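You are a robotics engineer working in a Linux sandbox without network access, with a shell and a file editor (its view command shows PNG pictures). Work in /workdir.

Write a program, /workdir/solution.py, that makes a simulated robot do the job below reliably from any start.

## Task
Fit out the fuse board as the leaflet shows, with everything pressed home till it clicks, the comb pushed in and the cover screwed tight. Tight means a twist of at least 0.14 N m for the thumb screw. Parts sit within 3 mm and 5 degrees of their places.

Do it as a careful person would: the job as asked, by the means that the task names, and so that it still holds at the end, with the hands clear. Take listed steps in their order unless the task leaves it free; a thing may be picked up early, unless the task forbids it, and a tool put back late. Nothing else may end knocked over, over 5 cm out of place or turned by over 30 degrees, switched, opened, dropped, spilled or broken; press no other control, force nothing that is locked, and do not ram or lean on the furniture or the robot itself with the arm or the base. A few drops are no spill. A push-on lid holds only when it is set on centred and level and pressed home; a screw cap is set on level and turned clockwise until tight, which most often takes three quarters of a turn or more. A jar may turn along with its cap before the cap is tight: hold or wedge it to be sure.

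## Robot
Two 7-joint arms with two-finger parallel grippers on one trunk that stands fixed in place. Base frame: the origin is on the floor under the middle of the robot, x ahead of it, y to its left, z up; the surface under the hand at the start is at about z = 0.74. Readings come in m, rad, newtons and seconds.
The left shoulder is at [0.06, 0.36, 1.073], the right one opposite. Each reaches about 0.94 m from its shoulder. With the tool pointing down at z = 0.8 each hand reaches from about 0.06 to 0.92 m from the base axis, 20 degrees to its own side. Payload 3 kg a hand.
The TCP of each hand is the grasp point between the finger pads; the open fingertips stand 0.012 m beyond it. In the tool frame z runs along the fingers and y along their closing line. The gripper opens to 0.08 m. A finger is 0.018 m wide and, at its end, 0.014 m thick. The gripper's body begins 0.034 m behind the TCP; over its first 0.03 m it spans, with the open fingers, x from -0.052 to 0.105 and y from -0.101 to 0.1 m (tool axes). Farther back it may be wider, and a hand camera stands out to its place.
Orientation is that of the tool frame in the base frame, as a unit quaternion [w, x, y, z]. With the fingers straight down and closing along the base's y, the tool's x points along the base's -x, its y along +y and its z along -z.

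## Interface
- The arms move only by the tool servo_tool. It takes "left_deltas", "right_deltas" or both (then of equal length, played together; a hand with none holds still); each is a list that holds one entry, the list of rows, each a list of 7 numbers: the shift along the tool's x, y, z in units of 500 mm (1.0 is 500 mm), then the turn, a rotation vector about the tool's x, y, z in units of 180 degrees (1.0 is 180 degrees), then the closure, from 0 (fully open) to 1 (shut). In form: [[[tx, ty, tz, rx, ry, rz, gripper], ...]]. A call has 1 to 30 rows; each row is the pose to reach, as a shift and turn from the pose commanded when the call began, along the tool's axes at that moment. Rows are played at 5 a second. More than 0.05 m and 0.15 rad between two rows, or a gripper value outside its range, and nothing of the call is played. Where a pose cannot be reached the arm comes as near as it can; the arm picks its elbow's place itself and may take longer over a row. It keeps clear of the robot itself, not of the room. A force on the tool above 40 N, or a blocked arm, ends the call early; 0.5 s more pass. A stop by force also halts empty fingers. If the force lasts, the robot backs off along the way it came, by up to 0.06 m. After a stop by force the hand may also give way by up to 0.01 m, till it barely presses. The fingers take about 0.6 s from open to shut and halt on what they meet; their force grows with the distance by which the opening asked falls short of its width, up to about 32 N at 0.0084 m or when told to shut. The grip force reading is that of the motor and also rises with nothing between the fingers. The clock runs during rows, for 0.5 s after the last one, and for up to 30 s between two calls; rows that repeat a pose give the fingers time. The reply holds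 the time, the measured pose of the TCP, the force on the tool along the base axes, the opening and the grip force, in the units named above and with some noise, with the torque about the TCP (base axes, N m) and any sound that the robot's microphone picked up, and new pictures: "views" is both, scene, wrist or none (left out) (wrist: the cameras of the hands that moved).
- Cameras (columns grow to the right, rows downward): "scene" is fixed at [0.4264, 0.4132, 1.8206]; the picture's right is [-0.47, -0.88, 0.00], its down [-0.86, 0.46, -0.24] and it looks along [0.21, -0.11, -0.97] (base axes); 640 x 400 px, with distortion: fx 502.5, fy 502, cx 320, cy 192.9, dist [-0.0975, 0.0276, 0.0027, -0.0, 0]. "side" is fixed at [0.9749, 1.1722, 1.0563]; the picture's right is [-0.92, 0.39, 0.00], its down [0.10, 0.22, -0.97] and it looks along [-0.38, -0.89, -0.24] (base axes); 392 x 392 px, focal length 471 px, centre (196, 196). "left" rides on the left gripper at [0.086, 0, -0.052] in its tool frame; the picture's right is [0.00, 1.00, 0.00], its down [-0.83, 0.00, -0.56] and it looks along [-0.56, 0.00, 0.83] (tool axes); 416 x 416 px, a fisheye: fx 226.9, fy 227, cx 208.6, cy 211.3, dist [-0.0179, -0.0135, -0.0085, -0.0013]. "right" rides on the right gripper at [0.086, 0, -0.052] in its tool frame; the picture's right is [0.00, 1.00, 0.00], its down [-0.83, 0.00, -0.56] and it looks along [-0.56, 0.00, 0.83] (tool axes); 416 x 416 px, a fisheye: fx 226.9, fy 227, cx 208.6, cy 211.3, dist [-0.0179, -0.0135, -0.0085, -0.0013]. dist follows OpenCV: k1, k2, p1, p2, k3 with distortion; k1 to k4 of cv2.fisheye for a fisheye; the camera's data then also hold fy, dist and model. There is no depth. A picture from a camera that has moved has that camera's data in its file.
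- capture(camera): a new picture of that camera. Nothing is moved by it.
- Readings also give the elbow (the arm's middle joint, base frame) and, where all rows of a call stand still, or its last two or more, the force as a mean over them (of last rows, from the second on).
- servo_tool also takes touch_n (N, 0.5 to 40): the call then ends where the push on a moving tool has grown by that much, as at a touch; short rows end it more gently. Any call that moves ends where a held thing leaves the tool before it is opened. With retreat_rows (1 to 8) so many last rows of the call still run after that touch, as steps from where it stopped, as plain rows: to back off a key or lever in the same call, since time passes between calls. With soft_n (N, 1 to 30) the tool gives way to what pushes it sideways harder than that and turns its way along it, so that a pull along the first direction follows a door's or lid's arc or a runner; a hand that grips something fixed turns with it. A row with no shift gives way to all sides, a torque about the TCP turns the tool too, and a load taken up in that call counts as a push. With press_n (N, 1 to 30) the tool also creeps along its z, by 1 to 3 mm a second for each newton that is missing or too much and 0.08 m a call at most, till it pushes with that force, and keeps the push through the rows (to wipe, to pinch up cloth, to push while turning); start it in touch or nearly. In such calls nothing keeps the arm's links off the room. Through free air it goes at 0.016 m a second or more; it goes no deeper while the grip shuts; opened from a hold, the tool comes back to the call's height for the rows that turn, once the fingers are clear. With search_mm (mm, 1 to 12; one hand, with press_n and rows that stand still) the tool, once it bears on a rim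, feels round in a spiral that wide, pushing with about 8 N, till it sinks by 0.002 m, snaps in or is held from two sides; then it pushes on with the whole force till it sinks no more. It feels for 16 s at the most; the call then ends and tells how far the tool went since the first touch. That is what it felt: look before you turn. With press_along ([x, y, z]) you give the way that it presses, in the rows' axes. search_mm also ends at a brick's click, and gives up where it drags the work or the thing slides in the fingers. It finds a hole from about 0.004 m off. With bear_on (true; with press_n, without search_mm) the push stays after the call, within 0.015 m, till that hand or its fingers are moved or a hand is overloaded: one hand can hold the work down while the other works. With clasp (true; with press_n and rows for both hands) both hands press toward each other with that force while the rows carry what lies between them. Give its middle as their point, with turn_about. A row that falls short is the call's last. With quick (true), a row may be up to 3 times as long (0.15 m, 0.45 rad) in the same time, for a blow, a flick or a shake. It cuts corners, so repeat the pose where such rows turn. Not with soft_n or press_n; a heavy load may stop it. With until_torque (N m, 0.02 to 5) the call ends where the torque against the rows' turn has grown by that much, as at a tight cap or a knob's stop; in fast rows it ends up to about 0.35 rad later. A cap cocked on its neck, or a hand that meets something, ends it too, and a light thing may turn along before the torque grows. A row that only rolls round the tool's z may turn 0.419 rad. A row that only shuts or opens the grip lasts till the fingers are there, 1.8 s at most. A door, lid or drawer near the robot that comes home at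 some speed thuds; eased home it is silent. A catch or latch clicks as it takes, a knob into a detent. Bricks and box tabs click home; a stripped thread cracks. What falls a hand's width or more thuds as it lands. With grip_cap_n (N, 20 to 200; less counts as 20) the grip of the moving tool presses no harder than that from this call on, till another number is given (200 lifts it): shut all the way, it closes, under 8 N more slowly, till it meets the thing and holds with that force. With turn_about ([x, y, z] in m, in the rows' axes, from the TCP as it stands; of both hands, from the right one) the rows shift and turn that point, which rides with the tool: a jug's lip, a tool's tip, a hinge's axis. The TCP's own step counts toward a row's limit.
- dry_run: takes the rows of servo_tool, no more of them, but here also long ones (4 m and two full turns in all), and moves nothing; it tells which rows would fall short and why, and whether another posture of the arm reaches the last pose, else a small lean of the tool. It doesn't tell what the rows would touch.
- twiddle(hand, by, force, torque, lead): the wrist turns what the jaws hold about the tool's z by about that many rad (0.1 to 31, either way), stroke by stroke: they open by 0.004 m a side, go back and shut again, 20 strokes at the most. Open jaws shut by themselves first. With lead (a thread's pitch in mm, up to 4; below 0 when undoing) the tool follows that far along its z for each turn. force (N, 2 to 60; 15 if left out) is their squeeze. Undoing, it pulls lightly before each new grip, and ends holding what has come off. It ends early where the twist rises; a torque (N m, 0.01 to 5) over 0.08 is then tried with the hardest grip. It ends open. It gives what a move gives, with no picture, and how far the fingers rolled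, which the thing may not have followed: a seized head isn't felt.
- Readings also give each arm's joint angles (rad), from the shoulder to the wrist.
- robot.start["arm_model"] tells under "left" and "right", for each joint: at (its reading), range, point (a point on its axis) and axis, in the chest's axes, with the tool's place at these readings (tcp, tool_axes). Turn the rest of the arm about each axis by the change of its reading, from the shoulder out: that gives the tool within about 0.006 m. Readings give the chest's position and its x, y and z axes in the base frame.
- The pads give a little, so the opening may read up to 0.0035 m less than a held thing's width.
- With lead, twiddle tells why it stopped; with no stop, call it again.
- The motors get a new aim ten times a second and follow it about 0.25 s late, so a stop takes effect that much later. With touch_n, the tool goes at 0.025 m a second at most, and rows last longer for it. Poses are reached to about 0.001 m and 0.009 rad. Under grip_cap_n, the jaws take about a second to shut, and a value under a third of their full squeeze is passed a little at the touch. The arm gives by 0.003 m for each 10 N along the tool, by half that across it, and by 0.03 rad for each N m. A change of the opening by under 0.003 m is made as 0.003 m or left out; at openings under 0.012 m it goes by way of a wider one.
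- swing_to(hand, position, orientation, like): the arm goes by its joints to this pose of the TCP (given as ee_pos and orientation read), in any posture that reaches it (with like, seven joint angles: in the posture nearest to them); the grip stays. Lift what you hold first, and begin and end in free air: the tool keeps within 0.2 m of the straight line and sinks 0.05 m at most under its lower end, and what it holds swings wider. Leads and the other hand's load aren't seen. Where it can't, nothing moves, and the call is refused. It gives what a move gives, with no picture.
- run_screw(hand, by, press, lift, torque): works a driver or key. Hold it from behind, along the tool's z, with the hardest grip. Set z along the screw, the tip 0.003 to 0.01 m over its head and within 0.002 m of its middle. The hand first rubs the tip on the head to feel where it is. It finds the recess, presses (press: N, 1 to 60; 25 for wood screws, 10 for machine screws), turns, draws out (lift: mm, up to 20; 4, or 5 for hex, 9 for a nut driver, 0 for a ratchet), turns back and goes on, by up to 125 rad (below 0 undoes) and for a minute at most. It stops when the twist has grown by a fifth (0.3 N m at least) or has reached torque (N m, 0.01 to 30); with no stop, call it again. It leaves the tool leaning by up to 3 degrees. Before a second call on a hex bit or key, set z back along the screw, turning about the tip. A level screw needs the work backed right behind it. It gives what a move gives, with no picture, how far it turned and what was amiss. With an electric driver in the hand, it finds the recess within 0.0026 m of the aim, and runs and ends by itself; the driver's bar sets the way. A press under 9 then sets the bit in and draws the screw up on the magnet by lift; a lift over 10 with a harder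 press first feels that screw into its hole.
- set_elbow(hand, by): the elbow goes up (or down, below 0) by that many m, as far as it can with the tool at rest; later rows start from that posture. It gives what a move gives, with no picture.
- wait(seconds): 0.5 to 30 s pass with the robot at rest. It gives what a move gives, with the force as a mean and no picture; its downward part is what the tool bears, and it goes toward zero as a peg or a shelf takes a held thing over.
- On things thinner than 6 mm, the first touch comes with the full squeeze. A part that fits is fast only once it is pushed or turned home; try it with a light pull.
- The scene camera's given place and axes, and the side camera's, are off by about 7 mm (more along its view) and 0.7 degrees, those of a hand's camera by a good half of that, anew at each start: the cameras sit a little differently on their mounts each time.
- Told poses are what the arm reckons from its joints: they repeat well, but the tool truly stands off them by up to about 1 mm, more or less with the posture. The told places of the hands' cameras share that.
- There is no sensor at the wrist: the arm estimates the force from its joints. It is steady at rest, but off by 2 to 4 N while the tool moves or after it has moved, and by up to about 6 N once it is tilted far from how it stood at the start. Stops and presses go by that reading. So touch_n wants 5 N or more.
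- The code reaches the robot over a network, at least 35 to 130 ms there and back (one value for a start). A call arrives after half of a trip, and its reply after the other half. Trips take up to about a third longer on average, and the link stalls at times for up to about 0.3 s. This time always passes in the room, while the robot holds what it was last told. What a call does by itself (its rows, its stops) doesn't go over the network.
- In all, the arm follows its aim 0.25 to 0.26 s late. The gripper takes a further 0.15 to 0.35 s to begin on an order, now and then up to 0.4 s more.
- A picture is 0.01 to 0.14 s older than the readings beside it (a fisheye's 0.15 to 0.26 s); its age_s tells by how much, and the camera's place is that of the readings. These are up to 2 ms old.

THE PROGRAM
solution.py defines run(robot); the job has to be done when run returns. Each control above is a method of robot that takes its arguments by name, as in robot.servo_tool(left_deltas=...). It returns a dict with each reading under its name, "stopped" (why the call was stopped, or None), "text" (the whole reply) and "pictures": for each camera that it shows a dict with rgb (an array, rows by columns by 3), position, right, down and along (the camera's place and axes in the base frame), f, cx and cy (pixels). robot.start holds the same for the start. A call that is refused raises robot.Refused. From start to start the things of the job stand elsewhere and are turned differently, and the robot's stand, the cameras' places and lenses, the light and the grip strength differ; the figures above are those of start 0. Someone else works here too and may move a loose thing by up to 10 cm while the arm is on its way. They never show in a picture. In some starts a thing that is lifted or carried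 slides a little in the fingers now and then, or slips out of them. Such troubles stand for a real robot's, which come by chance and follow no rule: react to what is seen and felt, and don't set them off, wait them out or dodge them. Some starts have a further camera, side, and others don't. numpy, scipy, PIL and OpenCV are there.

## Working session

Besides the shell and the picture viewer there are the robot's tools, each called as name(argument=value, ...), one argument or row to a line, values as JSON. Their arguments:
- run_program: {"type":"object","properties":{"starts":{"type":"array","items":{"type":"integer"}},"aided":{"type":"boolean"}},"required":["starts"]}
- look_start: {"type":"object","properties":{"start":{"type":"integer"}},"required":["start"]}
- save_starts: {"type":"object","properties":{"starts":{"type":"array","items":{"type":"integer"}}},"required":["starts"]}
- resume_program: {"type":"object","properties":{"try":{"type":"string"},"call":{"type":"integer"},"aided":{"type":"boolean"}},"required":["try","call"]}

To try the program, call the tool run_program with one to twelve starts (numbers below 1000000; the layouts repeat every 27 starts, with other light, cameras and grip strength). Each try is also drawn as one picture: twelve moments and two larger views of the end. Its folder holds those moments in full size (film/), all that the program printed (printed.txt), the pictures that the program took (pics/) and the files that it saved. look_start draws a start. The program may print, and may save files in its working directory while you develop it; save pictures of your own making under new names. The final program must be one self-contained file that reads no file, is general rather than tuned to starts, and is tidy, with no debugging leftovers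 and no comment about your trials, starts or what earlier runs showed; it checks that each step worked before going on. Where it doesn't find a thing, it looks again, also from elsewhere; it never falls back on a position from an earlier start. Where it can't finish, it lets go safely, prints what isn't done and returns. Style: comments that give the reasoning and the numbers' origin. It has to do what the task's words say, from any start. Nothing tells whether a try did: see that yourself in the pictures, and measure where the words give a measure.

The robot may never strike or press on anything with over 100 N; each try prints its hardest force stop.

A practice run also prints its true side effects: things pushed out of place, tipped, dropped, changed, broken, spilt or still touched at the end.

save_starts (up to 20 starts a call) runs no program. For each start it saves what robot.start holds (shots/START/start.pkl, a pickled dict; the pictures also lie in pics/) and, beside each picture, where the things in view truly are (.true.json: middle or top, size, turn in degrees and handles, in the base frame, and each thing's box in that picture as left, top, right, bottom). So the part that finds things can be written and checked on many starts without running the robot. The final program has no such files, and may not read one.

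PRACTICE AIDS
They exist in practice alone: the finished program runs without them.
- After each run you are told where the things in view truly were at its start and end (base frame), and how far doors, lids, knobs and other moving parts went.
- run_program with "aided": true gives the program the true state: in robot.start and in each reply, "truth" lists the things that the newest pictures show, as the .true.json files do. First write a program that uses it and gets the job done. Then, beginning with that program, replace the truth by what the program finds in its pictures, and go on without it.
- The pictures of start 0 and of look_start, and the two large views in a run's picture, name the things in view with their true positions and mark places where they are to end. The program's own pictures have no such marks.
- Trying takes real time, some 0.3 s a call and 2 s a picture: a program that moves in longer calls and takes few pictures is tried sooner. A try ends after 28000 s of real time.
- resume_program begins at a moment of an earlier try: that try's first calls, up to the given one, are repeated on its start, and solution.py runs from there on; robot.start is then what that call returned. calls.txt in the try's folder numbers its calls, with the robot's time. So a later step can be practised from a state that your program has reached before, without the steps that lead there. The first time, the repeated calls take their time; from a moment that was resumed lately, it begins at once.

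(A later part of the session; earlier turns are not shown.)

```bash
cd /workdir; cat src/75_plan.py
```

```text
# --------------------------------------------------------------------------------------
# Choosing grips.
# --------------------------------------------------------------------------------------

LEANS = np.array([0, -10, 10, -20, 20, -32, 32, -45, 45, -58, 58]) * DEG
ROLLS = 0, -10, 10, -20, 20  # degrees
PLAYS = (7 * MM, 0), (4 * MM, 0.3), (2.5 * MM, 0.8)  # between an open finger and its part, with the cost
TIGHT = 1 * MM  # the hand is placed to within that
BACK = shift(z=-0.14)  # from this far back, a hand can roll without touching the other one
# Costs are in one currency: 1 is about as bad as leaning the tool by 25 degrees.
REGRIP = 4  # for setting a part down on its way, to take it another way round
BLOCKER = 5  # for first taking another part out of the way
HANDOVER = 8  # for lending a part to the right hand, to take it back another way round

# `grasp` is the tool in the part's frame, once the fingers have rolled the part by `roll`.
# `target` is the pose that it can then be brought to.
Hold = collections.namedtuple("Hold", "cost grasp width opening roll target blocker", defaults=[None] * 6)


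def lean_cost(axes):
    """For a tool with these axes: upright is best, and the fingers have to close sideways."""
    lean = np.arccos(np.clip(-axes[..., 2, 2], -1, 1))
    return np.where((lean < 60 * DEG) & (abs(axes[..., 2, 1]) < 0.6), (lean / (30 * DEG)) ** 2 + 0.5 * lean, np.inf)


def reach_cost(scene, tool):
    """For the arm's posture at this pose and on the way down to it."""
    postures = [scene.arm.posture(T) for T in (tool, scene.above(tool))]
    if any(joints is None for joints in postures):
        return np.inf
    # The forearm and the wrist, about 65 mm in radius, have to stay clear of the things too.
    elbow, wrist = scene.arm.forward(postures[0])[1][3:5]
    links = np.linspace(elbow, wrist, 8)
    near = scene.solids() if links[:, 2].min() < scene.cruise() + 0.065 else [(scene.leaflet.shape, scene.leaflet.pose)]
    if min(links[:, 2].min() - BENCH, *(s.distances(apply(inverse(T), links)).min() for s, T in near)) < 0.065:
        return np.inf
    return 4 * max(0, 0.8 - min(joints[3] for joints in postures))


class Room:
    """The room for the hand among some things. The loose ones, but for one, could be taken away.

    The hand has to stay `tight` from them, less the depth by which it may graze them from above.
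    """

    def __init__(self, things, but=None, tight=TIGHT, graze=0):
        self.least = tight - graze
        self.loose = [t for t in things if t.loose and t is not but]
        self.levels = [(Relief([(t.shape, t.pose) for t in some], gap), cost) for some, gap, cost in (
            ([t for t in things if t is not but], 3.5 * MM, 1), (things, tight, BLOCKER),
            ([t for t in things if t not in self.loose], tight, np.inf))]

    def costs(self, opening, axes, places):
        hand = hand_shape(round(opening / MM))
        costs = np.zeros(len(places))
        for relief, cost in self.levels:
            open_ = np.flatnonzero(costs > 0) if cost > BLOCKER else np.arange(len(places))
            costs[open_[relief.headroom(hand, axes, places[open_]) < self.least]] = cost
        return costs

    def cost(self, opening, tool):
        return self.costs(opening, tool[:3, :3], tool[None, :3, 3])[0]

    def blocker(self, opening, tool):
        """The loose thing that is most in the way of the hand at this pose, if any."""
        if self.cost(opening, tool) < BLOCKER:
            return None
        hand = hand_shape(round(opening / MM))
        return min(self.loose, key=lambda t: Relief([(t.shape, t.pose)], TIGHT).headroom(
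            hand, tool[:3, :3], tool[None, :3, 3])[0])


def approaches(part, T, rolls=(0,)):
    """For a part at this pose, per direction of the tool: its axes, the part's width, places with
    their costs, and the roll. Central and upright grips cost least, and one that has failed more.

    Closing fingers can roll a thin part by a few degrees, so the hand need not be square to it.
    """
    up = T[2, :3]
    for faces, side, lean in itertools.product(part.faces, SIDES, LEANS):
        axes, middle = faces.axes(-up, side, lean), shift(*faces.points.mean(0))
        lever = np.linalg.norm(np.cross(faces.points - part.shape.middle, up), axis=1)
        costs = faces.cost + faces.costs(axes, part.shape) + (lever - lever.min()) / (15 * MM)
        usable = np.isfinite(costs)
        for angle in rolls if faces.width < 25 * MM else (0,):
            roll = middle @ spin(*angle * DEG * unit(np.cross(faces.closing, up))) @ inverse(middle)
            tool = T @ roll @ pose(part.shape.middle, axes)
            cost = abs(angle) / 6 + lean_cost(tool[:3, :3])
            if usable.any() and np.isfinite(cost):
                yield axes, faces.width, faces.points[usable], costs[usable] + cost + 2 * part.failures(tool), roll


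def seats(part):
    """(cost, pose) of each way in which the part may be let go at its place."""
    return [(cost, part.place() @ entry @ twin) for cost, entry in part.entries for twin in part.twins]


def on_spot(shape, spot, turn):
    """The pose of a shape that is turned this way and touches the bench, with its middle over the spot."""
    T = pose(spot, turn[:3, :3]) @ shift(*-shape.middle)
    return shift(z=BENCH - apply(T, shape.corners)[:, 2].min()) @ T


def stopovers(scene, part, rests):
    """(cost, pose) of the part on the bare bench, in each of several (cost, turn) and on two spots:
    well clear of all things, far from the edge, easy to reach, and near where it is."""
    bench, shape, size = scene.bench, part.shape, (scene.bench.SIZE,) * 2
    free = Relief(scene.solids(part) + scene.reserved, bench.STEP).at(bench.points) == 0
    # The leaflet hides what is behind it.
    free &= apply(inverse(scene.leaflet.pose), bench.points)[:, 1] < 0
    maps = np.float32(np.dstack([ndimage.distance_transform_edt(free.reshape(size)) * bench.STEP, bench.room.reshape(size)]))
    reach = np.linalg.norm(bench.points[:, :2] - scene.arm.points[0, :2], axis=1)
    effort = 0.7 * np.maximum(abs(reach - 0.58) - 0.14, 0) + 0.06 * np.linalg.norm(bench.points - part.middle(), axis=1)
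    targets = []
    for (cost, rest), yaw in itertools.product(rests, range(0, 360, 90)):
        turn = spin(z=heading(bench.frame) + yaw * DEG) @ rest
        cells = np.rint(apply(turn, shape.skin[0] - shape.middle)[:, :2] / bench.STEP).astype(int)
        half = abs(cells).max()
        footprint = np.zeros((2 * half + 1,) * 2, np.uint8)
        footprint[tuple((cells + half).T)] = 1
        clear, room = cv2.erode(maps, footprint).reshape(-1, 2).T
        # The hand's body reaches 0.1 m to the sides.
        worth = np.where(np.minimum(clear, room) > 0, clear.clip(0, 0.1) + 2 * room.clip(0, 0.07) - effort, -np.inf)
        for extra in (0, 0.5):
            if worth.max() > -np.inf:
                spot = bench.points[worth.argmax()]
                targets.append((REGRIP + part.stopovers + cost + extra, on_spot(shape, spot, turn)))
                worth[np.linalg.norm(bench.points - spot, axis=1) < 0.08] = -np.inf
    return targets


def anywhere(scene, part):
    """The stopovers of a part that only has to be out of the way: it may lie on any side."""
    return stopovers(scene, part, part.rests + [(3, lie) for lie in part.lies[1:]])


def plan(scene, part, targets, graze=0):
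    """The best Hold to bring a part to one of several (cost, pose). If there is none, its cost is endless."""
    if not part.keyed:
        # A round part can be gripped at any turn: one pair of its faces is set level and square to the arm.
        axis, reach = part.pose[:3, 2], part.pose[:3, 3] - scene.arm.points[0]
        across = unit(np.cross(axis, reach if abs(axis[2]) > 0.95 else UP))
        part.pose = pose(part.pose[:3, 3], np.c_[across, np.cross(axis, across), axis])
    ways = list(approaches(part, part.pose, ROLLS))
    here, there = Room(scene.known(), part, graze=graze), Room(scene.known(part), graze=graze)

    @functools.cache
    def pick(i):
        """Per place of a direction: its cost with the room around it, and the best opening."""
        axes, width, points, costs, roll = ways[i]
        T = part.pose @ roll
        if reach_cost(scene, T @ pose(points[costs.argmin()], axes)) == np.inf:
            return costs + np.inf, None
        where = T[:3, :3] @ axes, apply(T, points)
        openings = np.minimum([width + 2 * play for play, _ in PLAYS], 0.08)
        room = np.array([here.costs(opening, *where) + extra for opening, (_, extra) in zip(openings, PLAYS)])
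        # On their way to the faces, the fingers may not meet anything either.
        return costs + np.maximum(room.min(0), there.costs(width + 4 * MM, *where)), openings[room.argmin(0)]

    best = Hold(np.inf)
    extras, turns = np.array([extra for extra, _ in targets]), np.array([T[:3, :3] for _, T in targets])
    bounds = np.array([costs.min() + extras + lean_cost(turns.reshape(-1, 3, 3) @ axes) for axes, _, _, costs, _ in ways])
    for i, k in zip(*np.unravel_index(bounds.argsort(None), (len(ways), len(targets)))):
        least = bounds[i, k]
        if least >= best.cost - 0.2:
            break
        (axes, width, points, plain, roll), (costs, openings), T = ways[i], pick(i), targets[k][1]
        costs = costs + least - plain.min()
        hopeful = np.flatnonzero(costs < best.cost)
        if len(hopeful):
            costs = costs[hopeful] + there.costs(width + 2 * LET_GO, T[:3, :3] @ axes, apply(T, points[hopeful]))
            j = hopeful[costs.argmin()]
            grasp = pose(points[j], axes)
            if costs.min() < best.cost:
                cost = costs.min() + reach_cost(scene, part.pose @ roll @ grasp) + reach_cost(scene, T @ grasp)
                if cost < best.cost:
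                    best = Hold(cost, grasp, width, openings[j], roll, T)
    if best.grasp is None:
        return best
    tool = part.pose @ best.roll @ best.grasp
    return best._replace(blocker=here.blocker(best.opening, tool) or there.blocker(best.width + 4 * MM, tool)
                         or there.blocker(best.width + 2 * LET_GO, best.target @ best.grasp))


def gaps(opening, axes, places, shape, T):
    """How far a hand with these axes stays from a shape at T, at each of the places."""
    hand, there = hand_shape(round(opening / MM)), inverse(T)
    mine = apply(there, places[:, None] + hand.points[::3] @ axes.T)
    its = (apply(T, shape.points[::3]) - places[:, None]) @ axes
    return np.minimum(*(s.distances(points.reshape(-1, 3)).min(0).reshape(len(places), -1).min(1)
                        for s, points in ((shape, mine), (hand, its))))


def beside(part, ways, *others):
    """The cheapest Hold, of ways like those of `approaches`, that leaves room for the other hand
    in each of these Holds. Both hands come from above, so they point 75 to 145 degrees apart."""
    best = Hold(np.inf)
    for axes, width, points, costs in sorted(ways, key=lambda way: way[3].min()):
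        if all(np.cos(146 * DEG) < axes[:, 2] @ other.grasp[:3, 2] < np.cos(74 * DEG) for other in others):
            opening = min(width + 2 * PLAYS[0][0], 0.08)
            hands = [(hand_shape(round(other.opening / MM)), other.grasp, 3 * TIGHT) for other in others]
            for shape, T, least in hands + [(part.shape, np.eye(4), 0)]:
                points, costs = points[costs < best.cost], costs[costs < best.cost]
                if len(costs):
                    gap = gaps(opening, axes, points, shape, T) - least
                    costs = np.where(gap > 0, costs + np.maximum(0, 3 * MM - gap) / (3 * MM), np.inf)
            if len(costs) and costs.min() < best.cost:
                best = Hold(costs.min(), pose(points[costs.argmin()], axes), width, opening)
    return best


def final_ways(scene, part):
    """Like `approaches`, for the grips with which the part can be put in its place."""
    room, ways = Room(scene.known(part)), []
    for extra, T in seats(part):
        for axes, width, points, costs, _ in approaches(part, T):
            crowding = room.costs(width + 2 * LET_GO, T[:3, :3] @ axes, apply(T, points))
            if crowding.min() < BLOCKER:
                points, costs = points[crowding < BLOCKER], (costs + crowding)[crowding < BLOCKER]
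                ways.append((axes, width, points, costs + extra + reach_cost(scene, T @ pose(points[costs.argmin()], axes))))
    return sorted(ways, key=lambda way: way[3].min())


def plan_loan(scene, part, first):
    """The right hand's best Hold on a part that the left hand has in one Hold and needs in another."""
    ways = []
    for faces, side, turn in itertools.product(part.faces, SIDES, np.arange(0, 360, 22.5)):
        axes = faces.axes(np.roll(faces.closing, 1), side, turn * DEG)
        lever = np.linalg.norm(faces.points - part.shape.middle, axis=1)
        ways.append((axes, faces.width, faces.points, faces.costs(axes, part.shape) + lever / (50 * MM)))
    best, least = Hold(np.inf), beside(part, ways, first).cost
    for axes, width, points, costs in final_ways(scene, part):
        if least + costs.min() < best.cost - 0.5:
            last = Hold(costs.min(), pose(points[costs.argmin()], axes), width, min(width + 2 * PLAYS[0][0], 0.08))
            loan = beside(part, ways, first, last)
            if loan.cost + last.cost < best.cost:
                best = loan._replace(cost=loan.cost + last.cost)
    return best


def meeting(scene, left, right):
    """A pose of a part over the bench at which hands with these grasps lean toward each other."""
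    points, leaflet = scene.bench.points + (scene.cruise() + 0.1 - BENCH) * UP, scene.leaflet
    # Both arms are at ease half a metre ahead. If it should fall, it has to land on the bench.
    spot = points[np.argmax(scene.bench.margin(points).clip(-1, 0.15) - 0.5 * np.linalg.norm(points[:, :2] - (0.5, 0), axis=1)
                            + leaflet.shape.distances(apply(inverse(leaflet.pose), points))[0].clip(0, 0.22))]
    down, across = unit(left[:3, 2] + right[:3, 2]), unit(right[:3, 2] - left[:3, 2])
    level = pose(turn=[np.cross(down, across), across, -down]) @ shift(*-(left[:3, 3] + right[:3, 3]) / 2)
    relief = Relief(scene.solids(), 5 * MM)
    for tilt, yaw in itertools.product((0, 15, -15, 30, -30), (0, -25, 25)):
        T = shift(*spot) @ spin(z=yaw * DEG) @ spin(y=tilt * DEG) @ level
        if all(arm.posture(tool) is not None and relief.headroom(hand_shape(80), tool[:3, :3], tool[None, :3, 3])[0] > 5 * MM
               for arm, grasp in ((scene.arm, left), (scene.helper, right)) for tool in (T @ grasp, T @ grasp @ BACK)):
            return T
    raise NoWay("the hands cannot meet")


def grip_room(scene, part, steps):
    """For the part after each of the steps: the hand's headroom in the roomiest grip, up to 4 mm."""
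    relief = Relief([(t.shape, t.pose) for t in scene.known() if not t.loose], TIGHT)
    best = np.full(len(steps), -np.inf)
    for axes, width, points, costs, roll in approaches(part, part.pose, ROLLS):
        T = part.pose @ roll
        places = apply(T, points)
        places = places[np.argsort(costs - places[:, 2] / MM)[:3]]
        if scene.arm.posture(pose(places[0], T[:3, :3] @ axes)) is not None:
            hand, cramped = hand_shape(round(width / MM) + 8), np.flatnonzero(best < 4 * MM)
            room = relief.headroom(hand, T[:3, :3] @ axes, (steps[cramped, None] + places).reshape(-1, 3))
            best[cramped] = np.maximum(best[cramped], room.reshape(-1, len(places)).max(1))
    return np.minimum(best, 4 * MM)


def plan_drag(scene, part):
    """For a part that cannot be gripped: a pose of the shut fingers on its top, a step toward a place
    where the hand has more room, and the headroom there."""
    shape, T, hand = part.shape, part.pose, hand_shape(0)
    others, own = Relief(scene.solids(part), 0.25 * MM), Relief([(shape, T)], 0.25 * MM)
    # It may slide along what it touches, but it cannot climb.
    ways = COMPASS @ spin(z=heading(scene.box.pose))[:3, :3].T
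    paths = np.arange(0, 33)[:, None] * 5 * MM * ways[:, None]
    headroom = others.headroom(shape, T[:3, :3], T[:3, 3] + paths.reshape(-1, 3)).reshape(len(ways), -1)
    free = np.minimum.accumulate(headroom, 1) > min(headroom[0, 0], 0) - 1.5 * MM
    free &= scene.bench.margin(part.middle() + paths) > min(shape.radius, scene.bench.margin(part.middle()))
    steps = paths[free & np.isin(np.arange(33), (2, 4, 7, 11, 16, 23, 32))]
    rooms = grip_room(scene, part, steps)
    top = apply(T, shape.skin[0])
    top = top[top[:, 2] - BENCH > own.at(top) - 2.5 * MM][:80]
    # A little chance is mixed in, so that a drag that did nothing is not just repeated.
    worth = rooms - 0.02 * abs(np.linalg.norm(steps, axis=1) - 35 * MM) + scene.chance.uniform(0, MM, len(steps))
    others = Relief(scene.solids(part), TIGHT)
    for k in np.argsort(-worth)[:20]:
        for lean, yaw in itertools.product(LEANS[:9], range(0, 360, 30)):
            axes = (spin(z=heading(scene.box.pose) + yaw * DEG) @ DOWN @ spin(y=lean))[:3, :3]
            places = top - own.headroom(hand, axes, top)[:, None] * UP
            for share in np.linspace(0, 1, 7):
                places = places[others.headroom(hand, axes, places + share * steps[k]) > 2 * MM]
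            if len(places):
                tool = pose(min(places, key=lambda p: np.linalg.norm((p - part.middle())[:2])), axes)
                if reach_cost(scene, tool) + reach_cost(scene, shift(*steps[k]) @ tool) < np.inf:
                    return tool, steps[k], rooms[k]
    return None, None, -np.inf
```

```bash
cd /workdir; cat src/30_parts.py src/65_kit.py
```

```text
# --------------------------------------------------------------------------------------
# The kit. Sizes are in millimetres and come from fitting these solids to close pictures.
# Each part's origin is the middle of its foot. The box has x along its rail, y to its back.
# --------------------------------------------------------------------------------------

PITCH = 17.8  # of the ways on the rail
CORNERS = [(-118, 83), (118, -83), (118, 83), (-118, -83)]  # screw posts, crosswise
RACK_HOLES = (-63, -21, 21, 63)
SIDES = (-1, 1)


def way(number):
    return (number - 6.5) * PITCH


def box_shape():
    solids = [block((-130, 130), (-95, 95), (0, 4), "case"),
              block((-130, 130), (-95, -92), (0, 33.5), "case"),
              block((-130, 130), (92, 95), (0, 8.5), "case"),
              block((-22.3, 22.3), (92, 95), (0, 33.5), "case"),
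              block((-107.4, 107.4), (-17.7, 17.7), (1, 11.3), "steel")]
    for side, colour in zip(SIDES, ("blue", "green")):
        solids += [block((side * 130, side * 127), (-95, 95), (0, 33.5), "case"),
                   block((side * 77.7, side * 130), (92, 95), (0, 33.5), "case"),
                   block((side * 107.4, side * 112), (-15, 15), (0.1, 23.2), "case")]
        for end in SIDES:
            x = side * 52
            solids += [block(span(x, 92.8), (66 + end * 10.1, 66 + end * 6), (1, 7), colour),
                       block((x + end * 46.4, x + end * 42.5), span(66, 20.2), (1, 7), colour)]
    for x, y in CORNERS:
        solids += [block(span(x, 16.4), span(y, 16.4), (0.1, 54), "case"),
                   disc(x, y, 7.1, (1, 62), "case"), disc(x, y, 3.2, inlay(62), "brass", 8)]
    solids += [block(span(way(k), 9.8), span(0, 4.7), inlay(11.3), "black") for k in range(1, 13)]
    solids += [block(span(x, 4.2), (-78, -43.3), (1, 25.4), "case") for x in (-35.7, 53.4)]
    return Shape(solids, 4)


def breaker_shape(colour, ways):
    width = ways * PITCH - 0.35
    toggle = [(-14.6, 67.4), (0.8, 67.4), (-9.9, 75.3), (-16.7, 75.3)]
    solids = [block(span(0, width), (-41, 41), (5.5, 49.3), "white"),
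              block(span(0, width), (-22.4, 22.4), (49.3, 67.4), "white"),
              prism(toggle, 0, *span(0, width - 4.5), colour),
              block(span(0, width - 2.3), (14.3, 20.2), inlay(67.4), colour)]
    for end in SIDES:
        solids.append(block(span(0, width), (end * 17.9, end * 41), (0, 5.5), "white"))
        for x in (np.arange(ways) - (ways - 1) / 2) * PITCH:
            solids += [disc(x, end * 32, 2.7, inlay(49.3), "grey", 8),
                       block(span(x, 9), (end * 40.5, end * 41.01), (24.6, 31.2), "grey")]
    return Shape(solids, 2.5, colour)


def bar_shape(colour):
    return Shape([block(span(0, 85), span(0, 12), (0, 15), colour),
                  block(span(0, 80.3), span(0, 8.2), (1, 22.5), "brass")], 2, colour)


def plate_shape():
    return Shape([block(span(0, 55), span(0, 5), (0, 25.5), "black")]
                 + [block(span(0, 64), (s * 1.85, s * 5.5), (0, 25.5), "black") for s in SIDES], 2)


def comb_shape():
    return Shape([block(span(0, 123.5), (-10.1, -2.4), (0, 16), "orange")]
                 + [block(span(k * PITCH, 3.6), (-9, 9.5), (6.7, 9.3), "copper") for k in range(-3, 4)], 2)


def plug_shape():
    return Shape([block(span(0, 17.1), span(0, 44.5), (0, 17), "white"),
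                  block(span(0, 17.1), span(0, 51.6), (5, 7), "white")], 1.5)


def cover_shape():
    solids = []
    for s in SIDES:
        solids += [block((-130, 130), (s * 22.6, s * 95), (28, 31), "white"),
                   block((s * 107.2, s * 130), (-95, 95), (28, 31), "white"),
                   block((s * 127, s * 130), (-95, 95), (0, 31), "white"),
                   block((-130, 130), (s * 92, s * 95), (0, 31), "white"),
                   block((s * 113, s * 124.7), (-21, 21), (31, 47), "white")]
    solids += [disc(x, y, 2.6, inlay(31), "black", 8) for x, y in CORNERS]
    return Shape(solids + [block(span(0, 213.6), (35.3, 52.5), inlay(31), "gloss")], 4, "gloss")


def screw_shape():
    return Shape([disc(0, 0, 1.2, (0, 2), "steel", 6), disc(0, 0, 2.4, (1.5, 16), "steel"), disc(0, 0, 5.5, (15.5, 20), "black"),
                  disc(0, 0, 9.9, (18.8, 30.1), "black", 16), disc(0, 0, 8.6, (29, 31.2), "gloss", 16)], 1.5)


def rack_shape(screws=()):
    """The block that the screws stand in. It is nearly the bench's colour: their knobs show it."""
    knobs = [disc(x, 0, 9.8, (25.2, 36.4), "black") for x in screws]
    return Shape([block(span(0, 164), span(0, 44), (0, 20.6), "block")] + knobs, mark="black" if knobs else None)


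def leaflet_shape():
    """A board of 424 x 300 mm that leans back by 28 degrees, with the room for its prop."""
    back, top = 300 * np.sin(28 * DEG), 300 * np.cos(28 * DEG)
    return Shape([prism([(0, 0), (4, 0), (back + 4, top), (back, top + 2)], 0, -212, 212, "paper")], 8)


@functools.lru_cache(maxsize=None)
def hand_shape(opening, with_camera=True):
    """The gripper in its tool frame: the task's figures, and the other camera's view of it."""
    solids = [block((-32, 32), (-102, 102), (-126, -34), "white"),
              block((-53, -30), (-18, 18), (-86, -40), "black"),
              block((30, 106), (-18, 18), (-96, -44), "black") if with_camera else
              block((30, 70), (-18, 18), (-96, -60), "black"),
              disc(0, 0, 48, (-260, -100), "white")]
    half = opening / 2
    for side in SIDES:
        finger = [(half, -36), (half + 26.5, -36), (half + 26.5, -20), (half + 14.5, 12), (half, 12)]
        outline = [(side * y, z) for y, z in finger][::side]
        solids.append(prism(outline, 0, -9.2, 9.2, "black"))
    return Shape(solids, 3)


# --------------------------------------------------------------------------------------
# The parts: where they go, and where they can be held.
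# --------------------------------------------------------------------------------------

# Points all over a finger's pad, in the tool frame.
PAD = np.array([(x, 0, z) for x in np.linspace(-7.5, 7.5, 6) for z in np.linspace(-6.5, 10.5, 9)]) * MM
HALF_TURNS = [spin(), spin(z=np.pi), spin(y=np.pi), spin(x=np.pi)]


def shift_mm(x=0.0, y=0.0, z=0.0):
    return shift(x * MM, y * MM, z * MM)


def tipped(angle, edge):
    """Tips a part toward the box's front by this many degrees, about its foot's edge at this y."""
    return shift_mm(y=edge) @ spin(x=angle * DEG) @ shift_mm(y=-edge)


class Faces:
    """Two opposite faces of a part, across an axis: those of a block, given in millimetres."""

    def __init__(self, axis, *extents, turn=0.0, cost=0.0):
        self.low, self.high = np.transpose(extents) * MM
        self.frame, self.cost = spin(z=turn), cost
        self.closing = self.frame[:3, axis]
        self.width = self.high[axis] - self.low[axis]
        middle, half = (self.low + self.high) / 2, (self.high - self.low) / 2
        # Places for the TCP: dense near the borders, where the depth of the grip is decided.
        outward = [np.r_[0, h / 3, h * 0.6, h + np.array([-8, -5, -2, 1, 3.5, 6.5, 8.5]) * MM].clip(0) for h in half]
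        offsets = [np.unique(np.round(np.r_[-d, d] / (0.5 * MM))) * 0.5 * MM for d in outward]
        offsets[axis] = [0]
        self.points = apply(self.frame, middle + np.array(list(itertools.product(*offsets))))

    def axes(self, ahead, side, lean):
        """The axes of a tool that closes on the faces and is leant from the direction nearest to `ahead`."""
        along, closing = unit(ahead - (ahead @ self.closing) * self.closing), side * self.closing
        return np.c_[np.cross(closing, along), closing, along] @ spin(y=lean)[:3, :3]

    def costs(self, axes, shape):
        """For a tool with these axes at each of the places: low if much of its pad is on the faces,
        and if its fingers stay clear of what stands out beyond them, like a flange."""
        pad = (self.points[:, None] + PAD @ axes.T) @ self.frame[:3, :3]
        contact = ((pad > self.low) & (pad < self.high)).all(2).mean(1)
        beyond = abs((shape.points - self.points[0]) @ self.closing) - self.width / 2
        points = (shape.points[(beyond > 0.7 * MM) & (beyond < 30 * MM)] - self.points[:, None]) @ axes
        clearance = np.maximum(abs(points[..., 0]) - 9 * MM, points[..., 2] - 12 * MM).min(1, initial=1)
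        costs = 3 * (1 - np.sqrt(contact)) + 4 * (contact < 0.15) + np.maximum(0, 3 * MM - clearance) / (2 * MM)
        return np.where((contact > 0.1) & (clearance > 0.8 * MM), costs, np.inf)


class Thing:
    loose = False  # whether it may be taken out of the way
    lies = FACES[:1]  # the ways in which it can lie on a flat top

    def __init__(self, name, shape):
        self.name, self.shape = name, shape
        self.pose = None  # in the base frame; None while it is not known
        self.guess = None  # while it is lost: the pose at which to look for it first
        self.not_at = []  # places where it was looked for in vain

    def middle(self):
        return apply(self.guess if self.pose is None else self.pose, self.shape.middle)

    def lose(self, why):
        """Forgets the pose, and gives the Setback to raise."""
        self.guess, self.pose, self.not_at = self.pose, None, []
        return Setback(f"the {self.name} {why}")


class Part(Thing):
    """A thing to be fitted. `seat` is its place in the box; lengths here are in millimetres."""

    loose = True
    lies = FACES
    slants = slants(90)  # the ways in which it can lean on something
    turns = HALF_TURNS[:1]  # about its middle, that leave it the same
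    keyed = True  # whether its turn about the vertical matters
    clicks = True
    resting = 0, 0, 1.5  # from its seat, where it stays when it is put in but not yet pushed home
    leeway = 2.5, 2.5, 2.5  # around the way from there to the seat
    askew = 5  # degrees by which it may seem to be off there
    entries = [(0, spin())]  # cost and pose, counted from there, where it may be let go
    poise = 5  # that high above, it is still clear of all that it could catch on
    aside = 0  # it comes down that far to the right, clear of its neighbour
    rests = [(0, spin())]  # cost and turn of each way to set it down from which it can be fitted
    lendable = True  # whether there is room on it for both hands

    def __init__(self, name, kind, shape, box, seat, faces):
        super().__init__(name, shape)
        self.kind, self.box, self.seat, self.faces = kind, box, shift_mm(*seat), faces
        middle = shift(z=shape.middle[2])
        self.twins = [middle @ turn @ inverse(middle) for turn in self.turns]
        self.home = False
        self.drags = 0  # since it was last gripped
        self.stopovers = 0  # how often it has been set down on its way
        self.tried = []  # tool poses at which it could not be gripped or put down

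    def place(self):
        """Where it rests in the box, in the base frame."""
        return self.box.pose @ self.seat @ shift_mm(*self.resting)

    def offset(self):
        """The part's pose in the frame of its seat, for the twin that fits best."""
        T = inverse(self.box.pose @ self.seat) @ self.pose
        return max((T @ twin for twin in self.twins), key=np.trace)

    def is_in_place(self):
        offset, half = self.offset(), np.array(self.resting) / 2
        straight = np.arccos(min(offset[2, 2], 1)) < self.askew * DEG and (not self.keyed or abs(heading(offset)) < self.askew * DEG)
        way_off = (apply(offset, self.shape.middle) - self.shape.middle) / MM
        return straight and (abs(way_off - half) < abs(half) + self.leeway).all()

    def failures(self, tool):
        """How often things went wrong with the tool at about this pose."""
        return sum(distance < self.shape.radius + 0.01 and angle < 15 * DEG
                   for distance, angle in (apart(T, tool) for T in self.tried))

    def join_box(self):
        """The part is home: from now on it is a piece of the box, and helps to measure it."""
        box = self.box
        box.shape = Shape(box.shape.solids + [shifted(s, self.seat[:3, 3]) for s in self.shape.solids], 4)
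        self.home, self.pose, self.guess = True, None, None


# `thumb` is how the fingertips press a part: the height, the tool's turn, and the opening.

class Bar(Part):
    turns = HALF_TURNS[:2]
    thumb = 24, 90, 36
    # Upright, the hand's body often meets the leaflet. A bar that is let go tipped by less
    # than 28 degrees falls back onto its foot.
    entries = [(angle / 7, tipped(angle, -6)) for angle in (0, 6, 11, 16, 20)]

    def __init__(self, name, colour, box, x):
        faces = [Faces(1, span(0, 85), span(0, 12), (0, 15)), Faces(2, span(0, 80), span(0, 8.2), (0, 22.5))]
        super().__init__(name, name, bar_shape(colour), box, (x, 66, 4), faces)


class Plate(Part):
    turns = HALF_TURNS
    clicks = False
    resting, leeway = (0, 0, 0), (2.5, 2.5, 12)
    thumb = 25.5, 90, 16
    poise = 28
    # Held by its ends, it goes in until the fingertips are just above the wall.
    entries = [(height / 20, shift_mm(z=height)) for height in (0.5, 8, 11, 14)]

    def __init__(self, name, box, x):
        faces = [Faces(axis, span(0, 64), span(0, 11), (0, 25.5)) for axis in range(3)]
        super().__init__(name, "plate", plate_shape(), box, (x, 93.5, 8.5), faces)


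class Breaker(Part):
    thumb = 49.3, 0, 51
    poise, aside = 7.5, 3

    def __init__(self, name, colour, box, first, ways=1):
        xs = span(0, ways * PITCH - 0.35)
        faces = [Faces(1, xs, span(0, 44.85), (49.3, 67.4)), Faces(0, xs, span(0, 82), (5.5, 49.3), cost=1),
                 Faces(0, xs, span(0, 44.85), (30, 67.4), cost=1)]
        faces += [Faces(2, xs, span(side * 31.7, 18.6), (0, 49.3), cost=1) for side in SIDES]
        seat = way(first + (ways - 1) / 2), 0, 5.8
        super().__init__(name, (colour, ways), breaker_shape(colour, ways), box, seat, faces)


class Comb(Part):
    turns = HALF_TURNS[::2]
    lies = FACES + [spin(x=-35 * DEG), spin(x=-145 * DEG)]  # the last two: on the tips of its pins
    clicks = False
    # It is laid on the ribs where a finger still fits between its spine and the breakers.
    resting = 0, -22.5, 0
    entries = [(angle / 10, shift_mm(z=0.3) @ tipped(angle, -10.1)) for angle in (5, 10, 15)]

    def __init__(self, box):
        faces = [Faces(axis, span(0, 123.5), (-10.1, -2.4), (0, 16)) for axis in (1, 2)]
        super().__init__("comb", "comb", comb_shape(), box, (way(7), -38.6, 25.4), faces)


class Cover(Part):
    lies, slants = FACES[:1], slants(700)[:36]  # it is too flat to turn over: up to 26 degrees
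    clicks = lendable = False
    resting, poise = (0, 0, 0), 33

    def __init__(self, box):
        faces = [Faces(0, span(side * 118.85, 11.7), span(0, 42), (31, 47)) for side in SIDES]
        super().__init__("cover", "cover", cover_shape(), box, (0, 0, 33.5), faces)


class Plug(Part):
    turns = HALF_TURNS[:2]
    thumb = 17, 0, 10
    resting, poise, aside = (0, 0, 1), 7, 3

    def __init__(self, name, box, number):
        xs = span(0, 17.1)
        faces = [Faces(1, xs, span(0, 44.5), (7, 17)), Faces(1, xs, span(0, 51.6), (0, 17), cost=1),
                 Faces(0, xs, span(0, 44.5), (0, 17), cost=0.5), Faces(2, xs, span(0, 44.5), (0, 17))]
        super().__init__(name, "plug", plug_shape(), box, (way(number), 0, 59.5), faces)


class Screw(Part):
    turns = [spin(z=k * np.pi / 3) for k in range(6)]
    lies = FACES[:3]  # the knob outweighs the shank, so on its side it lies level
    keyed = clicks = lendable = False
    resting, poise = (0, 0, 4.2), 14  # on the start of its thread, which is six turns of 0.7 mm long
    leeway, askew = (5, 5, 4), 25  # only the knob shows, and at that height it can only be in its hole
    # It cannot be stood up on the bench, so a stopover only gives it another place and heading.
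    rests = [(5 + abs(angle - 90) / 25, spin(x=angle * DEG) @ turn) for turn in turns for angle in (60, 90, 112)]

    def __init__(self, name, box, corner):
        faces = [Faces(0, span(0, 19.8), span(0, 14), (18.8, 30.4), turn=k * np.pi / 6) for k in range(6)]
        super().__init__(name, "screw", screw_shape(), box, (*corner, 49.4), faces)
        self.turned = 0  # rad, in its thread


def leaflet_order(box):
    """The parts in the order of the leaflet's ten steps."""
    singles = enumerate(("yellow", "blue", "grey", "grey", "red", "green"), 5)
    return [Bar("neutral bar", "blue", box, -52), Bar("earth bar", "green", box, 52),
            Plate("left entry plate", box, -50), Plate("right entry plate", box, 50),
            Breaker("main switch", "red", box, 1, 2), Breaker("residual current switch", "blue", box, 3, 2),
            *(Breaker(f"{colour} breaker {number}", colour, box, number) for number, colour in singles),
            Comb(box), Cover(box),
            *(Plug(f"blanking plug {number}", box, number) for number in (11, 12)),
            *(Screw(f"thumb screw {number}", box, corner) for number, corner in enumerate(CORNERS, 1))]
```

```bash
cd /workdir; cat src/70_scene.py
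```

```text
# --------------------------------------------------------------------------------------
# What is known about the bench, and how the left hand gets about in it and looks at it.
# --------------------------------------------------------------------------------------

FULL = BENCH + 82 * MM  # the top of the full box; of the things as they are laid out, only the leaflet is higher
COVER_TOP = 64.5 * MM  # above the bench, once the cover is on
OVER_LEAFLET = BENCH + 0.33
# Merits: a thing in plain view has 1.2 to 1.6 at its true pose, one in shade or before its own
# colour 0.7 and more. On its wrong side it may reach 1.3, and at a wrong place 0.5.
SURE, LIKELY, FOUND = 1.4, 1.15, 0.6
GRIPPED = (0.01, 0.0003, 0.01, 0.01, 0.2, 0.01)  # a held part can only slide and turn between the pads
LENT = (0.01, 0.002, 0.01, 0.015, 0.2, 0.015)  # seen from the other arm, the errors of both add to that
DROOPING = (0.01, 0.001, 0.01, 0.04, 0.2, 0.02)
UNMOVED = (0.0005, 1, 0.0005, 1, 0.01, 1)
COMPASS = np.array([spin(z=k * np.pi / 8)[:3, 0] for k in range(16)])
LEVELS = 20  # voxels of 4 mm, up to the top of the full box


class Scene:
    def __init__(self, robot):
        self.robot = robot
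        self.arm, self.helper = Arm(robot, "left"), Arm(robot, "right")
        self.camera = Camera(robot.start["pictures"]["left"])
        self.box, self.leaflet = Thing("box", box_shape()), Thing("leaflet", leaflet_shape())
        self.rack = Thing("rack", rack_shape())
        self.parts = leaflet_order(self.box)
        self.bench = None
        self.reserved = []  # (shape, pose) of the hand where it needs room, which is to be kept free
        self.held = None  # the part in the hand
        self.in_hand = None  # and its pose in the tool frame
        self.lent = self.in_helper = None  # the same for the right hand
        self.stalls = 0  # how often the part has not gone in since it was last gripped; after two, it is set down
        self.doubted = pose()  # where pictures last seemed not to show the box, since a part went home
        self.chance = np.random.default_rng(0)  # so that a second look comes from other sides

    def known(self, *without):
        return [t for t in (self.box, self.leaflet, self.rack, *self.parts)
                if t.pose is not None and t not in (self.held, self.lent, *without)]

    def solids(self, *without):
        return [(t.shape, t.pose) for t in self.known(*without)]

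    def missing(self):
        return [p for p in self.parts if p.pose is None and not p.home]

    def is_covered(self):
        return any(p.home for p in self.parts if isinstance(p, Cover))

    # Getting about

    def body(self, tool):
        """The hand, and what it holds, as (shape, pose)."""
        hand = hand_shape(round(self.arm.opening / MM)), tool
        return [hand] + ([(self.held.shape, tool @ self.in_hand)] if self.held else [])

    def cruise(self):
        """A height that clears all but the leaflet. A part that has fallen may lie on top of the others."""
        tops = [apply(T, shape.corners)[:, 2].max() for shape, T in self.solids(self.leaflet)]
        return max([FULL] + tops + [FULL + p.shape.radius for p in self.missing() if p.guess is not None]) + 13 * MM

    def above(self, tool, level=None):
        """The tool raised or lowered so that all that moves with it is just above the things, or a level.
        A held part gets the room to droop by 6 degrees."""
        hand, *load = (apply(T, shape.corners) for shape, T in self.body(tool))
        lows = [hand[:, 2]] + [c[:, 2] - 0.1 * np.linalg.norm(c[:, :2] - tool[:2, 3], axis=1) for c in load]
        return shift(z=(level or self.cruise()) - min(map(min, lows))) @ tool

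    def is_free(self, tool, relief):
        return all(relief.headroom(shape, T[:3, :3], T[None, :3, 3])[0] > 2 * MM for shape, T in self.body(tool))

    def rise(self, level=None):
        """Goes up to above the things. Where there is room, a held part is drawn in from the bench's
        edge on the way: if it should fall, it has to stay on the bench."""
        way, top = [self.arm.pose], self.above(self.arm.pose, level)[2, 3]
        relief = Relief(self.solids(), 10 * MM) if self.held else None
        while (left := top - way[-1][2, 3]) > 3 * MM:
            T = way[-1]
            if self.held:
                aside = [X for X in (shift(*step) @ T for step in 25 * MM * COMPASS) if self.is_free(X, relief)]
                T = max([T] + aside, key=lambda X: min(self.bench.margin(apply(X @ self.in_hand, self.held.shape.middle)), 0.12))
            way.append(shift(z=min(left, 16 * MM)) @ T)
        if way[1:]:
            self.arm.follow(way[1:])

    def travel(self, goal):
        """Goes to a pose above the things, bending the way round the leaflet where needed."""
        route = [max(T, self.above(T), key=lambda X: X[2, 3]) for T in self.arm.route(goal)[:-1]] + [goal]
        wide, narrow = (Relief(self.solids(), gap) for gap in (12 * MM, 1 * MM))
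        if not self.is_free(goal, narrow):
            raise NoWay("the hand has no room at a pose")
        bulge = np.sqrt(np.sin(np.pi * np.arange(1, len(route) + 1) / len(route)).clip(0))
        away = -self.leaflet.pose[:3, 1] if self.leaflet.pose is not None else UP
        for relief, detour in itertools.product((wide, narrow), (0, 0.03, 0.06, 0.1, 0.15)):
            way = [shift(*(share * detour * away)) @ T for share, T in zip(bulge, route)]
            if all(self.is_free(T, relief) for T in way[:-1]):
                return self.arm.move(*way)
        raise NoWay("there is no free way")

    def descend(self, goal, force=8):
        """Goes to a pose among the things, feeling its way. Returns how far it stayed short."""
        stopped = self.arm.follow([goal], touch_n=force)
        if stopped and "changed by as much" not in stopped:
            raise Setback(stopped)
        return np.linalg.norm(goal[:3, 3] - self.arm.pose[:3, 3])

    # Looking

    def look(self):
        """A picture from where the hand is. It also shows whether a held part has slid."""
        picture = self.robot.capture(camera="left")["pictures"]["left"]
        hand = [(hand_shape(round(self.arm.opening / MM), False), self.arm.pose)]
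        if self.held:
            self.check_hold(View(self.camera, picture, hand))
        return View(self.camera, picture, hand + self.body(self.arm.pose)[1:])

    def look_from(self, tools, count=99):
        """Pictures from so many of the poses as can be reached."""
        views = []
        for tool in tools:
            if len(views) < count:
                with contextlib.suppress(NoWay):
                    self.travel(max(tool, self.above(tool), key=lambda T: T[2, 3]))
                    views.append(self.look())
        return views

    def viewpoint(self, point, height, turn):
        """A tool pose above a point, drawn in to where the arm is at ease."""
        shoulder = self.arm.points[0, :2]
        bearing = np.arctan2(*(point[:2] - shoulder)[::-1])
        radius = np.clip(np.linalg.norm(point[:2] - shoulder), 0.37, 0.76)
        return shift(*shoulder, BENCH + height) @ spin(z=bearing) @ shift(x=radius) @ spin(z=turn) @ DOWN

    def overview(self, turn):
        """Pictures of all that the left arm can reach, from above the leaflet's top."""
        stops = (0.45, 30), (0.7, 22), (0.7, 0), (0.45, 0), (0.45, -30), (0.45, -55), (0.7, -45), (0.7, -22)
        points = [self.arm.points[0] + spin(z=bearing * DEG)[:3, 0] * radius for radius, bearing in stops]
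        return self.look_from([self.viewpoint(point, 0.34, turn) for point in points])

    def look_round(self, point):
        """Pictures of a place from four sides; from higher up where the leaflet is in the way."""
        views = []
        for turn in (np.array([-135, -45, 45, 135]) + self.chance.uniform(-10, 10, 4)) * DEG:
            # The camera looks ahead of the fingers, so the hand stands back a little.
            views += self.look_from([self.viewpoint(point, height, turn) @ shift(x=back) for height, back in
                                     ((0.16, 0.04), (0.16, 0), (0.24, 0.04), (0.24, 0), (0.34, 0))], 1)
        return views

    def look_at_box(self):
        """Measures the box from over each end, or else from the sides."""
        stops = (100, 90), (-100, 90), (0, 0), (0, 180)
        self.measure(self.box, self.look_from(
            [self.box.pose @ shift_mm(x, -10, 130) @ spin(z=turn * DEG) @ DOWN for x, turn in stops], 2))

    def measure(self, thing, views):
        """Refines a thing's pose by new pictures. If they do not show it there, it is lost."""
        search = Search(views, self.solids(thing))
        if thing is self.box and not search.nearest(thing.shape, thing.pose):
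            return  # the camera looks away from it
        merit, T = search.relocate(thing.shape, thing.pose)
        note("measure", thing.name, merit=merit, edges=search.edge_support(thing.shape, T), moved=mm(inverse(thing.pose) @ T))
        snap(views, thing.shape, T, self.solids(thing))
        # Someone may have moved it between the pictures, so the newest one has to show it by itself.
        search.layers = search.layers[-1:]
        note("newest", merit=search.merit(thing.shape, T), edges=search.edge_support(thing.shape, T), sees=len(search.nearest(thing.shape, T)))
        sees = search.nearest(thing.shape, T)
        if thing is not self.box:
            if merit < FOUND or sees and search.merit(thing.shape, T) < 0.8 * FOUND:
                raise thing.lose("is not where it was")
        # The box fills the picture, so its colours fit even when it has been moved: edges decide.
        elif merit < FOUND or sees and search.edge_support(thing.shape, T) < 0.27:
            # Very close views can mislead. If a look from all sides has since found it unmoved, that counts.
            if apart(T, self.doubted)[0] > 4 * MM:
                self.doubted = T
                raise thing.lose("is not where it was")
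        thing.pose = T

    def find_held(self, search, shape, tool, expected, slack):
        """The pose of a shape between the pads of the hand at `tool`, and whether it has slid there."""
        def change(T, other):
            return np.divide(apart(inverse(T) @ tool, inverse(other) @ tool), (MM, DEG))

        views, large = [layer.view for layer in search.layers], shape.radius > 0.1
        found = [fit(shape, expected, views, search.known, np.minimum(slack, UNMOVED), tool)]
        if search.edge_support(shape, found[0]) < 0.62:
            # A small part turns about the line through the pads; a large one also droops from them.
            turns = itertools.product(range(-12, 13, 4), range(-10, 11, 5), [0], (0, 5)) if large else \
                itertools.product([0], range(-30, 31, 10), (-5, 0, 5), (0, 6))
            for droop, turn, x, z in turns:
                T = tool @ shift_mm(x, 0, z) @ spin(x=droop * DEG, y=turn * DEG) @ inverse(tool) @ expected
                T = fit(shape, T, views, search.known, DROOPING if large else slack, tool, (12, 9, 6, 4, 3, 2, 1.5))
                if all((change(T, other) > (0.5, 0.5)).any() for other in found):
                    found.append(T)
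        # One picture tells a small part's pose only to 3 mm and 4 degrees, so beyond that it has to fit
        # clearly better. Edges decide: by their colour, the black pads could pass for a knob.
        moves = np.array([change(T, expected) for T in found])
        slid = (moves > (3, 4)).any(1)
        best = np.argmax(search.evidence(shape, found) - 0.005 * moves.sum(1) - (0 if large else 0.12 * slid))
        return found[best], slid[best]

    def check_hold(self, view):
        """Finds the held part between the fingers. If it has slid, the step has to be thought over."""
        part, tool = self.held, self.arm.pose
        search = Search([view], self.solids())
        T, slid = self.find_held(search, part.shape, tool, tool @ self.in_hand, GRIPPED)
        note("hold", part.name, gain=search.colour_gain(part.shape, T)[0], edges=search.edge_support(part.shape, T), moved=mm(inverse(tool) @ T @ inverse(self.in_hand)))
        snap([view], part.shape, T, search.known)
        # A true pose has a third of its edges at least, and its colours explain something.
        if search.edge_support(part.shape, T) + min(search.colour_gain(part.shape, T)[0], 0.1) < 0.27:
            if self.stalls < 2:
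                self.stalls = 2
                raise Setback(f"the {part.name} does not lie in the fingers as it should")
        elif slid:
            self.in_hand = inverse(tool) @ T
            raise Setback(f"the {part.name} has slid in the fingers")
        elif isinstance(part, Cover):
            # It fills the picture, so this is better than the pose from before the grip.
            self.in_hand = inverse(tool) @ T

    # Finding

    def on_bench(self, points):
        """Whether points are over the bench. The leaflet is left out, as it shows pictures of the parts."""
        local = apply(inverse(self.leaflet.pose), points)
        return (self.bench.margin(points) > 0) & ((local[..., 1] < 15 * MM) | (abs(local[..., 0]) > self.leaflet.shape.high[0]))

    def survey(self):
        """Finds the box, calibrates the camera on it, and then finds everything else."""
        box, leaflet = self.box, self.leaflet
        self.rise(OVER_LEAFLET)
        self.camera.error, views = np.eye(4), []
        for turn in (0, 90 * DEG, -60 * DEG):
            box.pose = leaflet.pose = None
            views += self.overview(turn)
            balance(self.camera, views)
            search = Search(views)
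            search.set_region(np.array([0.7, 0.3]), 0.55, 0.27, 12 * MM)
            merits = []
            for thing in (box, leaflet):
                merit, thing.pose = search.find(thing.shape, thing.lies, lambda points: points[..., 0] > 0)
                search.explain(thing.shape, thing.pose)
                merits.append(merit)
            note("survey", merits=np.round(merits, 2).tolist())
            if min(merits) > FOUND:
                break
        else:
            raise Setback("the box or the leaflet was not found")

        # x, y, z in the box's frame, the tool's turn, and its lean about its x and y.
        stops = ((0, -60, 340, 90, 0, 0), (100, -20, 150, 90, 0, 0), (-100, -20, 150, 90, 0, 0),
                 (0, -20, 130, 170, 0, 0), (0, -20, 130, 10, 0, 0),
                 (0, -30, 135, 90, 25, 0), (0, -30, 135, 90, -25, 0), (0, -60, 130, 90, 0, 25), (0, 0, 130, 90, 0, -20))
        close = self.look_from([box.pose @ shift_mm(x, y, z) @ spin(z=turn * DEG) @ DOWN @ spin(x=a * DEG, y=b * DEG)
                                for x, y, z, turn, a, b in stops])
        box.pose = calibrate(self.camera, box.shape, box.pose, close, self.solids(box))
        self.measure(box, close)
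        search = Search(views + close, self.solids(leaflet))
        leaflet.pose = search.refine(leaflet.shape, leaflet.pose, LYING)
        search.explain(leaflet.shape, leaflet.pose)
        self.bench = Bench(search, box.pose)
        self.find_standing(search)
        self.bench = Bench(search, box.pose)

    def find_standing(self, search):
        """Finds the parts that stand on the bench; large ones first, as they could hide small ones."""
        def order(part):
            return isinstance(part, Plug), part.shape.mark == PAINT["grey"], -np.prod(part.shape.high - part.shape.low)

        search.set_region(self.box.middle(), 0.52, 0.085, 4 * MM)
        merit, T = search.find(rack_shape(RACK_HOLES), FACES[:1], self.on_bench)
        note("found rack", merit=merit, at=mm(T))
        # These pictures are from far off, and each find is looked at again before it is gripped.
        if merit > FOUND / 2:
            self.rack.pose = T
            search.explain(rack_shape(RACK_HOLES), T)
            for screw, x in zip((p for p in self.parts if isinstance(p, Screw)), RACK_HOLES):
                screw.pose = T @ shift_mm(x, 0, 6)
        for part in sorted((p for p in self.parts if not isinstance(p, Screw)), key=order):
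            merit, T = search.find(part.shape, FACES[:1], self.on_bench)
            note("found", part.name, merit=merit, at=mm(T))
            if merit > FOUND / 2:
                part.pose = T
                search.explain(part.shape, T)

    def seek(self, search, thing, point):
        """The merit and the pose of a thing that may have fallen anyhow near this point."""
        def best():
            worths = search.worths(shape, found)
            # What is at rest neither hangs in the air nor is sunk into something.
            worths -= np.clip([(abs(search.gap(shape, T)) / MM - 2.5) / 25 for T in found], 0, 0.3)
            worths[0] += 0.08
            return worths.max(), found[worths.argmax()]

        def on_cover(points):
            local = abs(apply(inverse(self.box.pose), points)[..., :2])
            return (local < self.box.shape.high[:2]).all(-1) & (local[..., 1] > 28 * MM)

        shape, step = thing.shape, max(4 * MM, thing.shape.radius / 20)
        search.set_region(point, 0.22, 0.15, step)
        merit, T = search.find(shape, thing.lies, self.on_bench)
        if not thing.loose:
            return merit, T
        # Flat on the bench is the likeliest, and is measured best. It may also be about where it
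        # was, or lie on something, or lean against it.
        found = [T, search.refine(shape, search.relocate(shape, thing.guess)[1], LOOSE)]
        levels = round(LEVELS * 4 * MM / step)
        if best()[0] < SURE:
            found.append(search.find(shape, thing.lies, self.on_bench, levels, 12)[1])
        if best()[0] < LIKELY and self.is_covered() and self.box.pose is not None:
            search.set_region(self.box.middle(), 0.16, 0.06, 2.5 * MM, BENCH + COVER_TOP)
            found.append(search.find(shape, thing.lies, on_cover, 1, 40)[1])
        if best()[0] < LIKELY:
            search.set_region(apply(best()[1], shape.middle), shape.radius + 0.04, 0.15, step)
            found.append(search.find(shape, thing.slants, self.on_bench, levels, 12)[1])
        # On another side it may fill the same outline.
        T = best()[1]
        found += [search.refine(shape, T @ turn, LOOSE, (9, 6, 4, 3, 2, 1.5)) for turn in look_alikes(shape)
                  if len(thing.lies) > 1 or turn[2, 2] > 0]
        note("seek", thing.name, found=[(round(float(best()[0]), 2), mm(best()[1]).tolist())])
        return best()

    def review(self, point):
        """Looks round a point, checks the known things there, and seeks those that are missing."""
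        views = self.look_round(point)
        keep(self, views, point)
        parts = [p for p in self.parts if not p.home and p is not self.held]
        # Large things come first, as they hide and carry the small ones.
        for things in ([p for p in parts if isinstance(p, Cover)], [self.box], [p for p in parts if not isinstance(p, Cover)]):
            search = Search(views, self.solids(*things))
            # Nothing else looks like the box, and it has to be found even if it is half hidden.
            enough = 0.7 * FOUND if self.box in things else FOUND
            for thing in things:
                if thing.pose is not None and search.shows(thing.shape, thing.pose):
                    merit, thing.pose = search.relocate(thing.shape, thing.pose)
                    note("review", thing.name, merit=merit)
                    if merit < enough:
                        thing.lose("has been moved")
            for thing in things:
                if thing.pose is not None:
                    search.explain(thing.shape, thing.pose)
            for thing in things:
                if thing.pose is None and thing.guess is not None and np.linalg.norm((thing.middle() - point)[:2]) < 0.25:
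                    merit, T = self.seek(search, thing, point)
                    snap(views, thing.shape, T, search.known, 4)
                    if merit > enough:
                        thing.pose, thing.guess = T, None
                        search.explain(thing.shape, T)

    def find_again(self, thing):
        """Looks for a thing where it was last, and then all over the bench."""
        def untried(points):
            return np.all([self.on_bench(points)] + [np.linalg.norm(points[..., :2] - place[:2], axis=-1) > 0.08
                                                     for place in thing.not_at], 0)

        last = thing.guess
        if last is not None:
            self.review(thing.middle())
        if thing.pose is None:
            search = Search(self.overview(self.chance.uniform(-1.5, 1.5)), self.solids())
            search.set_region(self.bench.points.mean(0), 0.55, 0.1, max(4 * MM, thing.shape.radius / 20))
            levels = 3 if isinstance(thing, Screw) else 1  # it may stand in the rack
            thing.guess = search.find(thing.shape, thing.lies, untried, levels)[1]
            thing.not_at.append(thing.middle())
            self.review(thing.middle())
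        if thing.pose is None:
            thing.guess = last
            raise Setback(f"the {thing.name} was not found")
```

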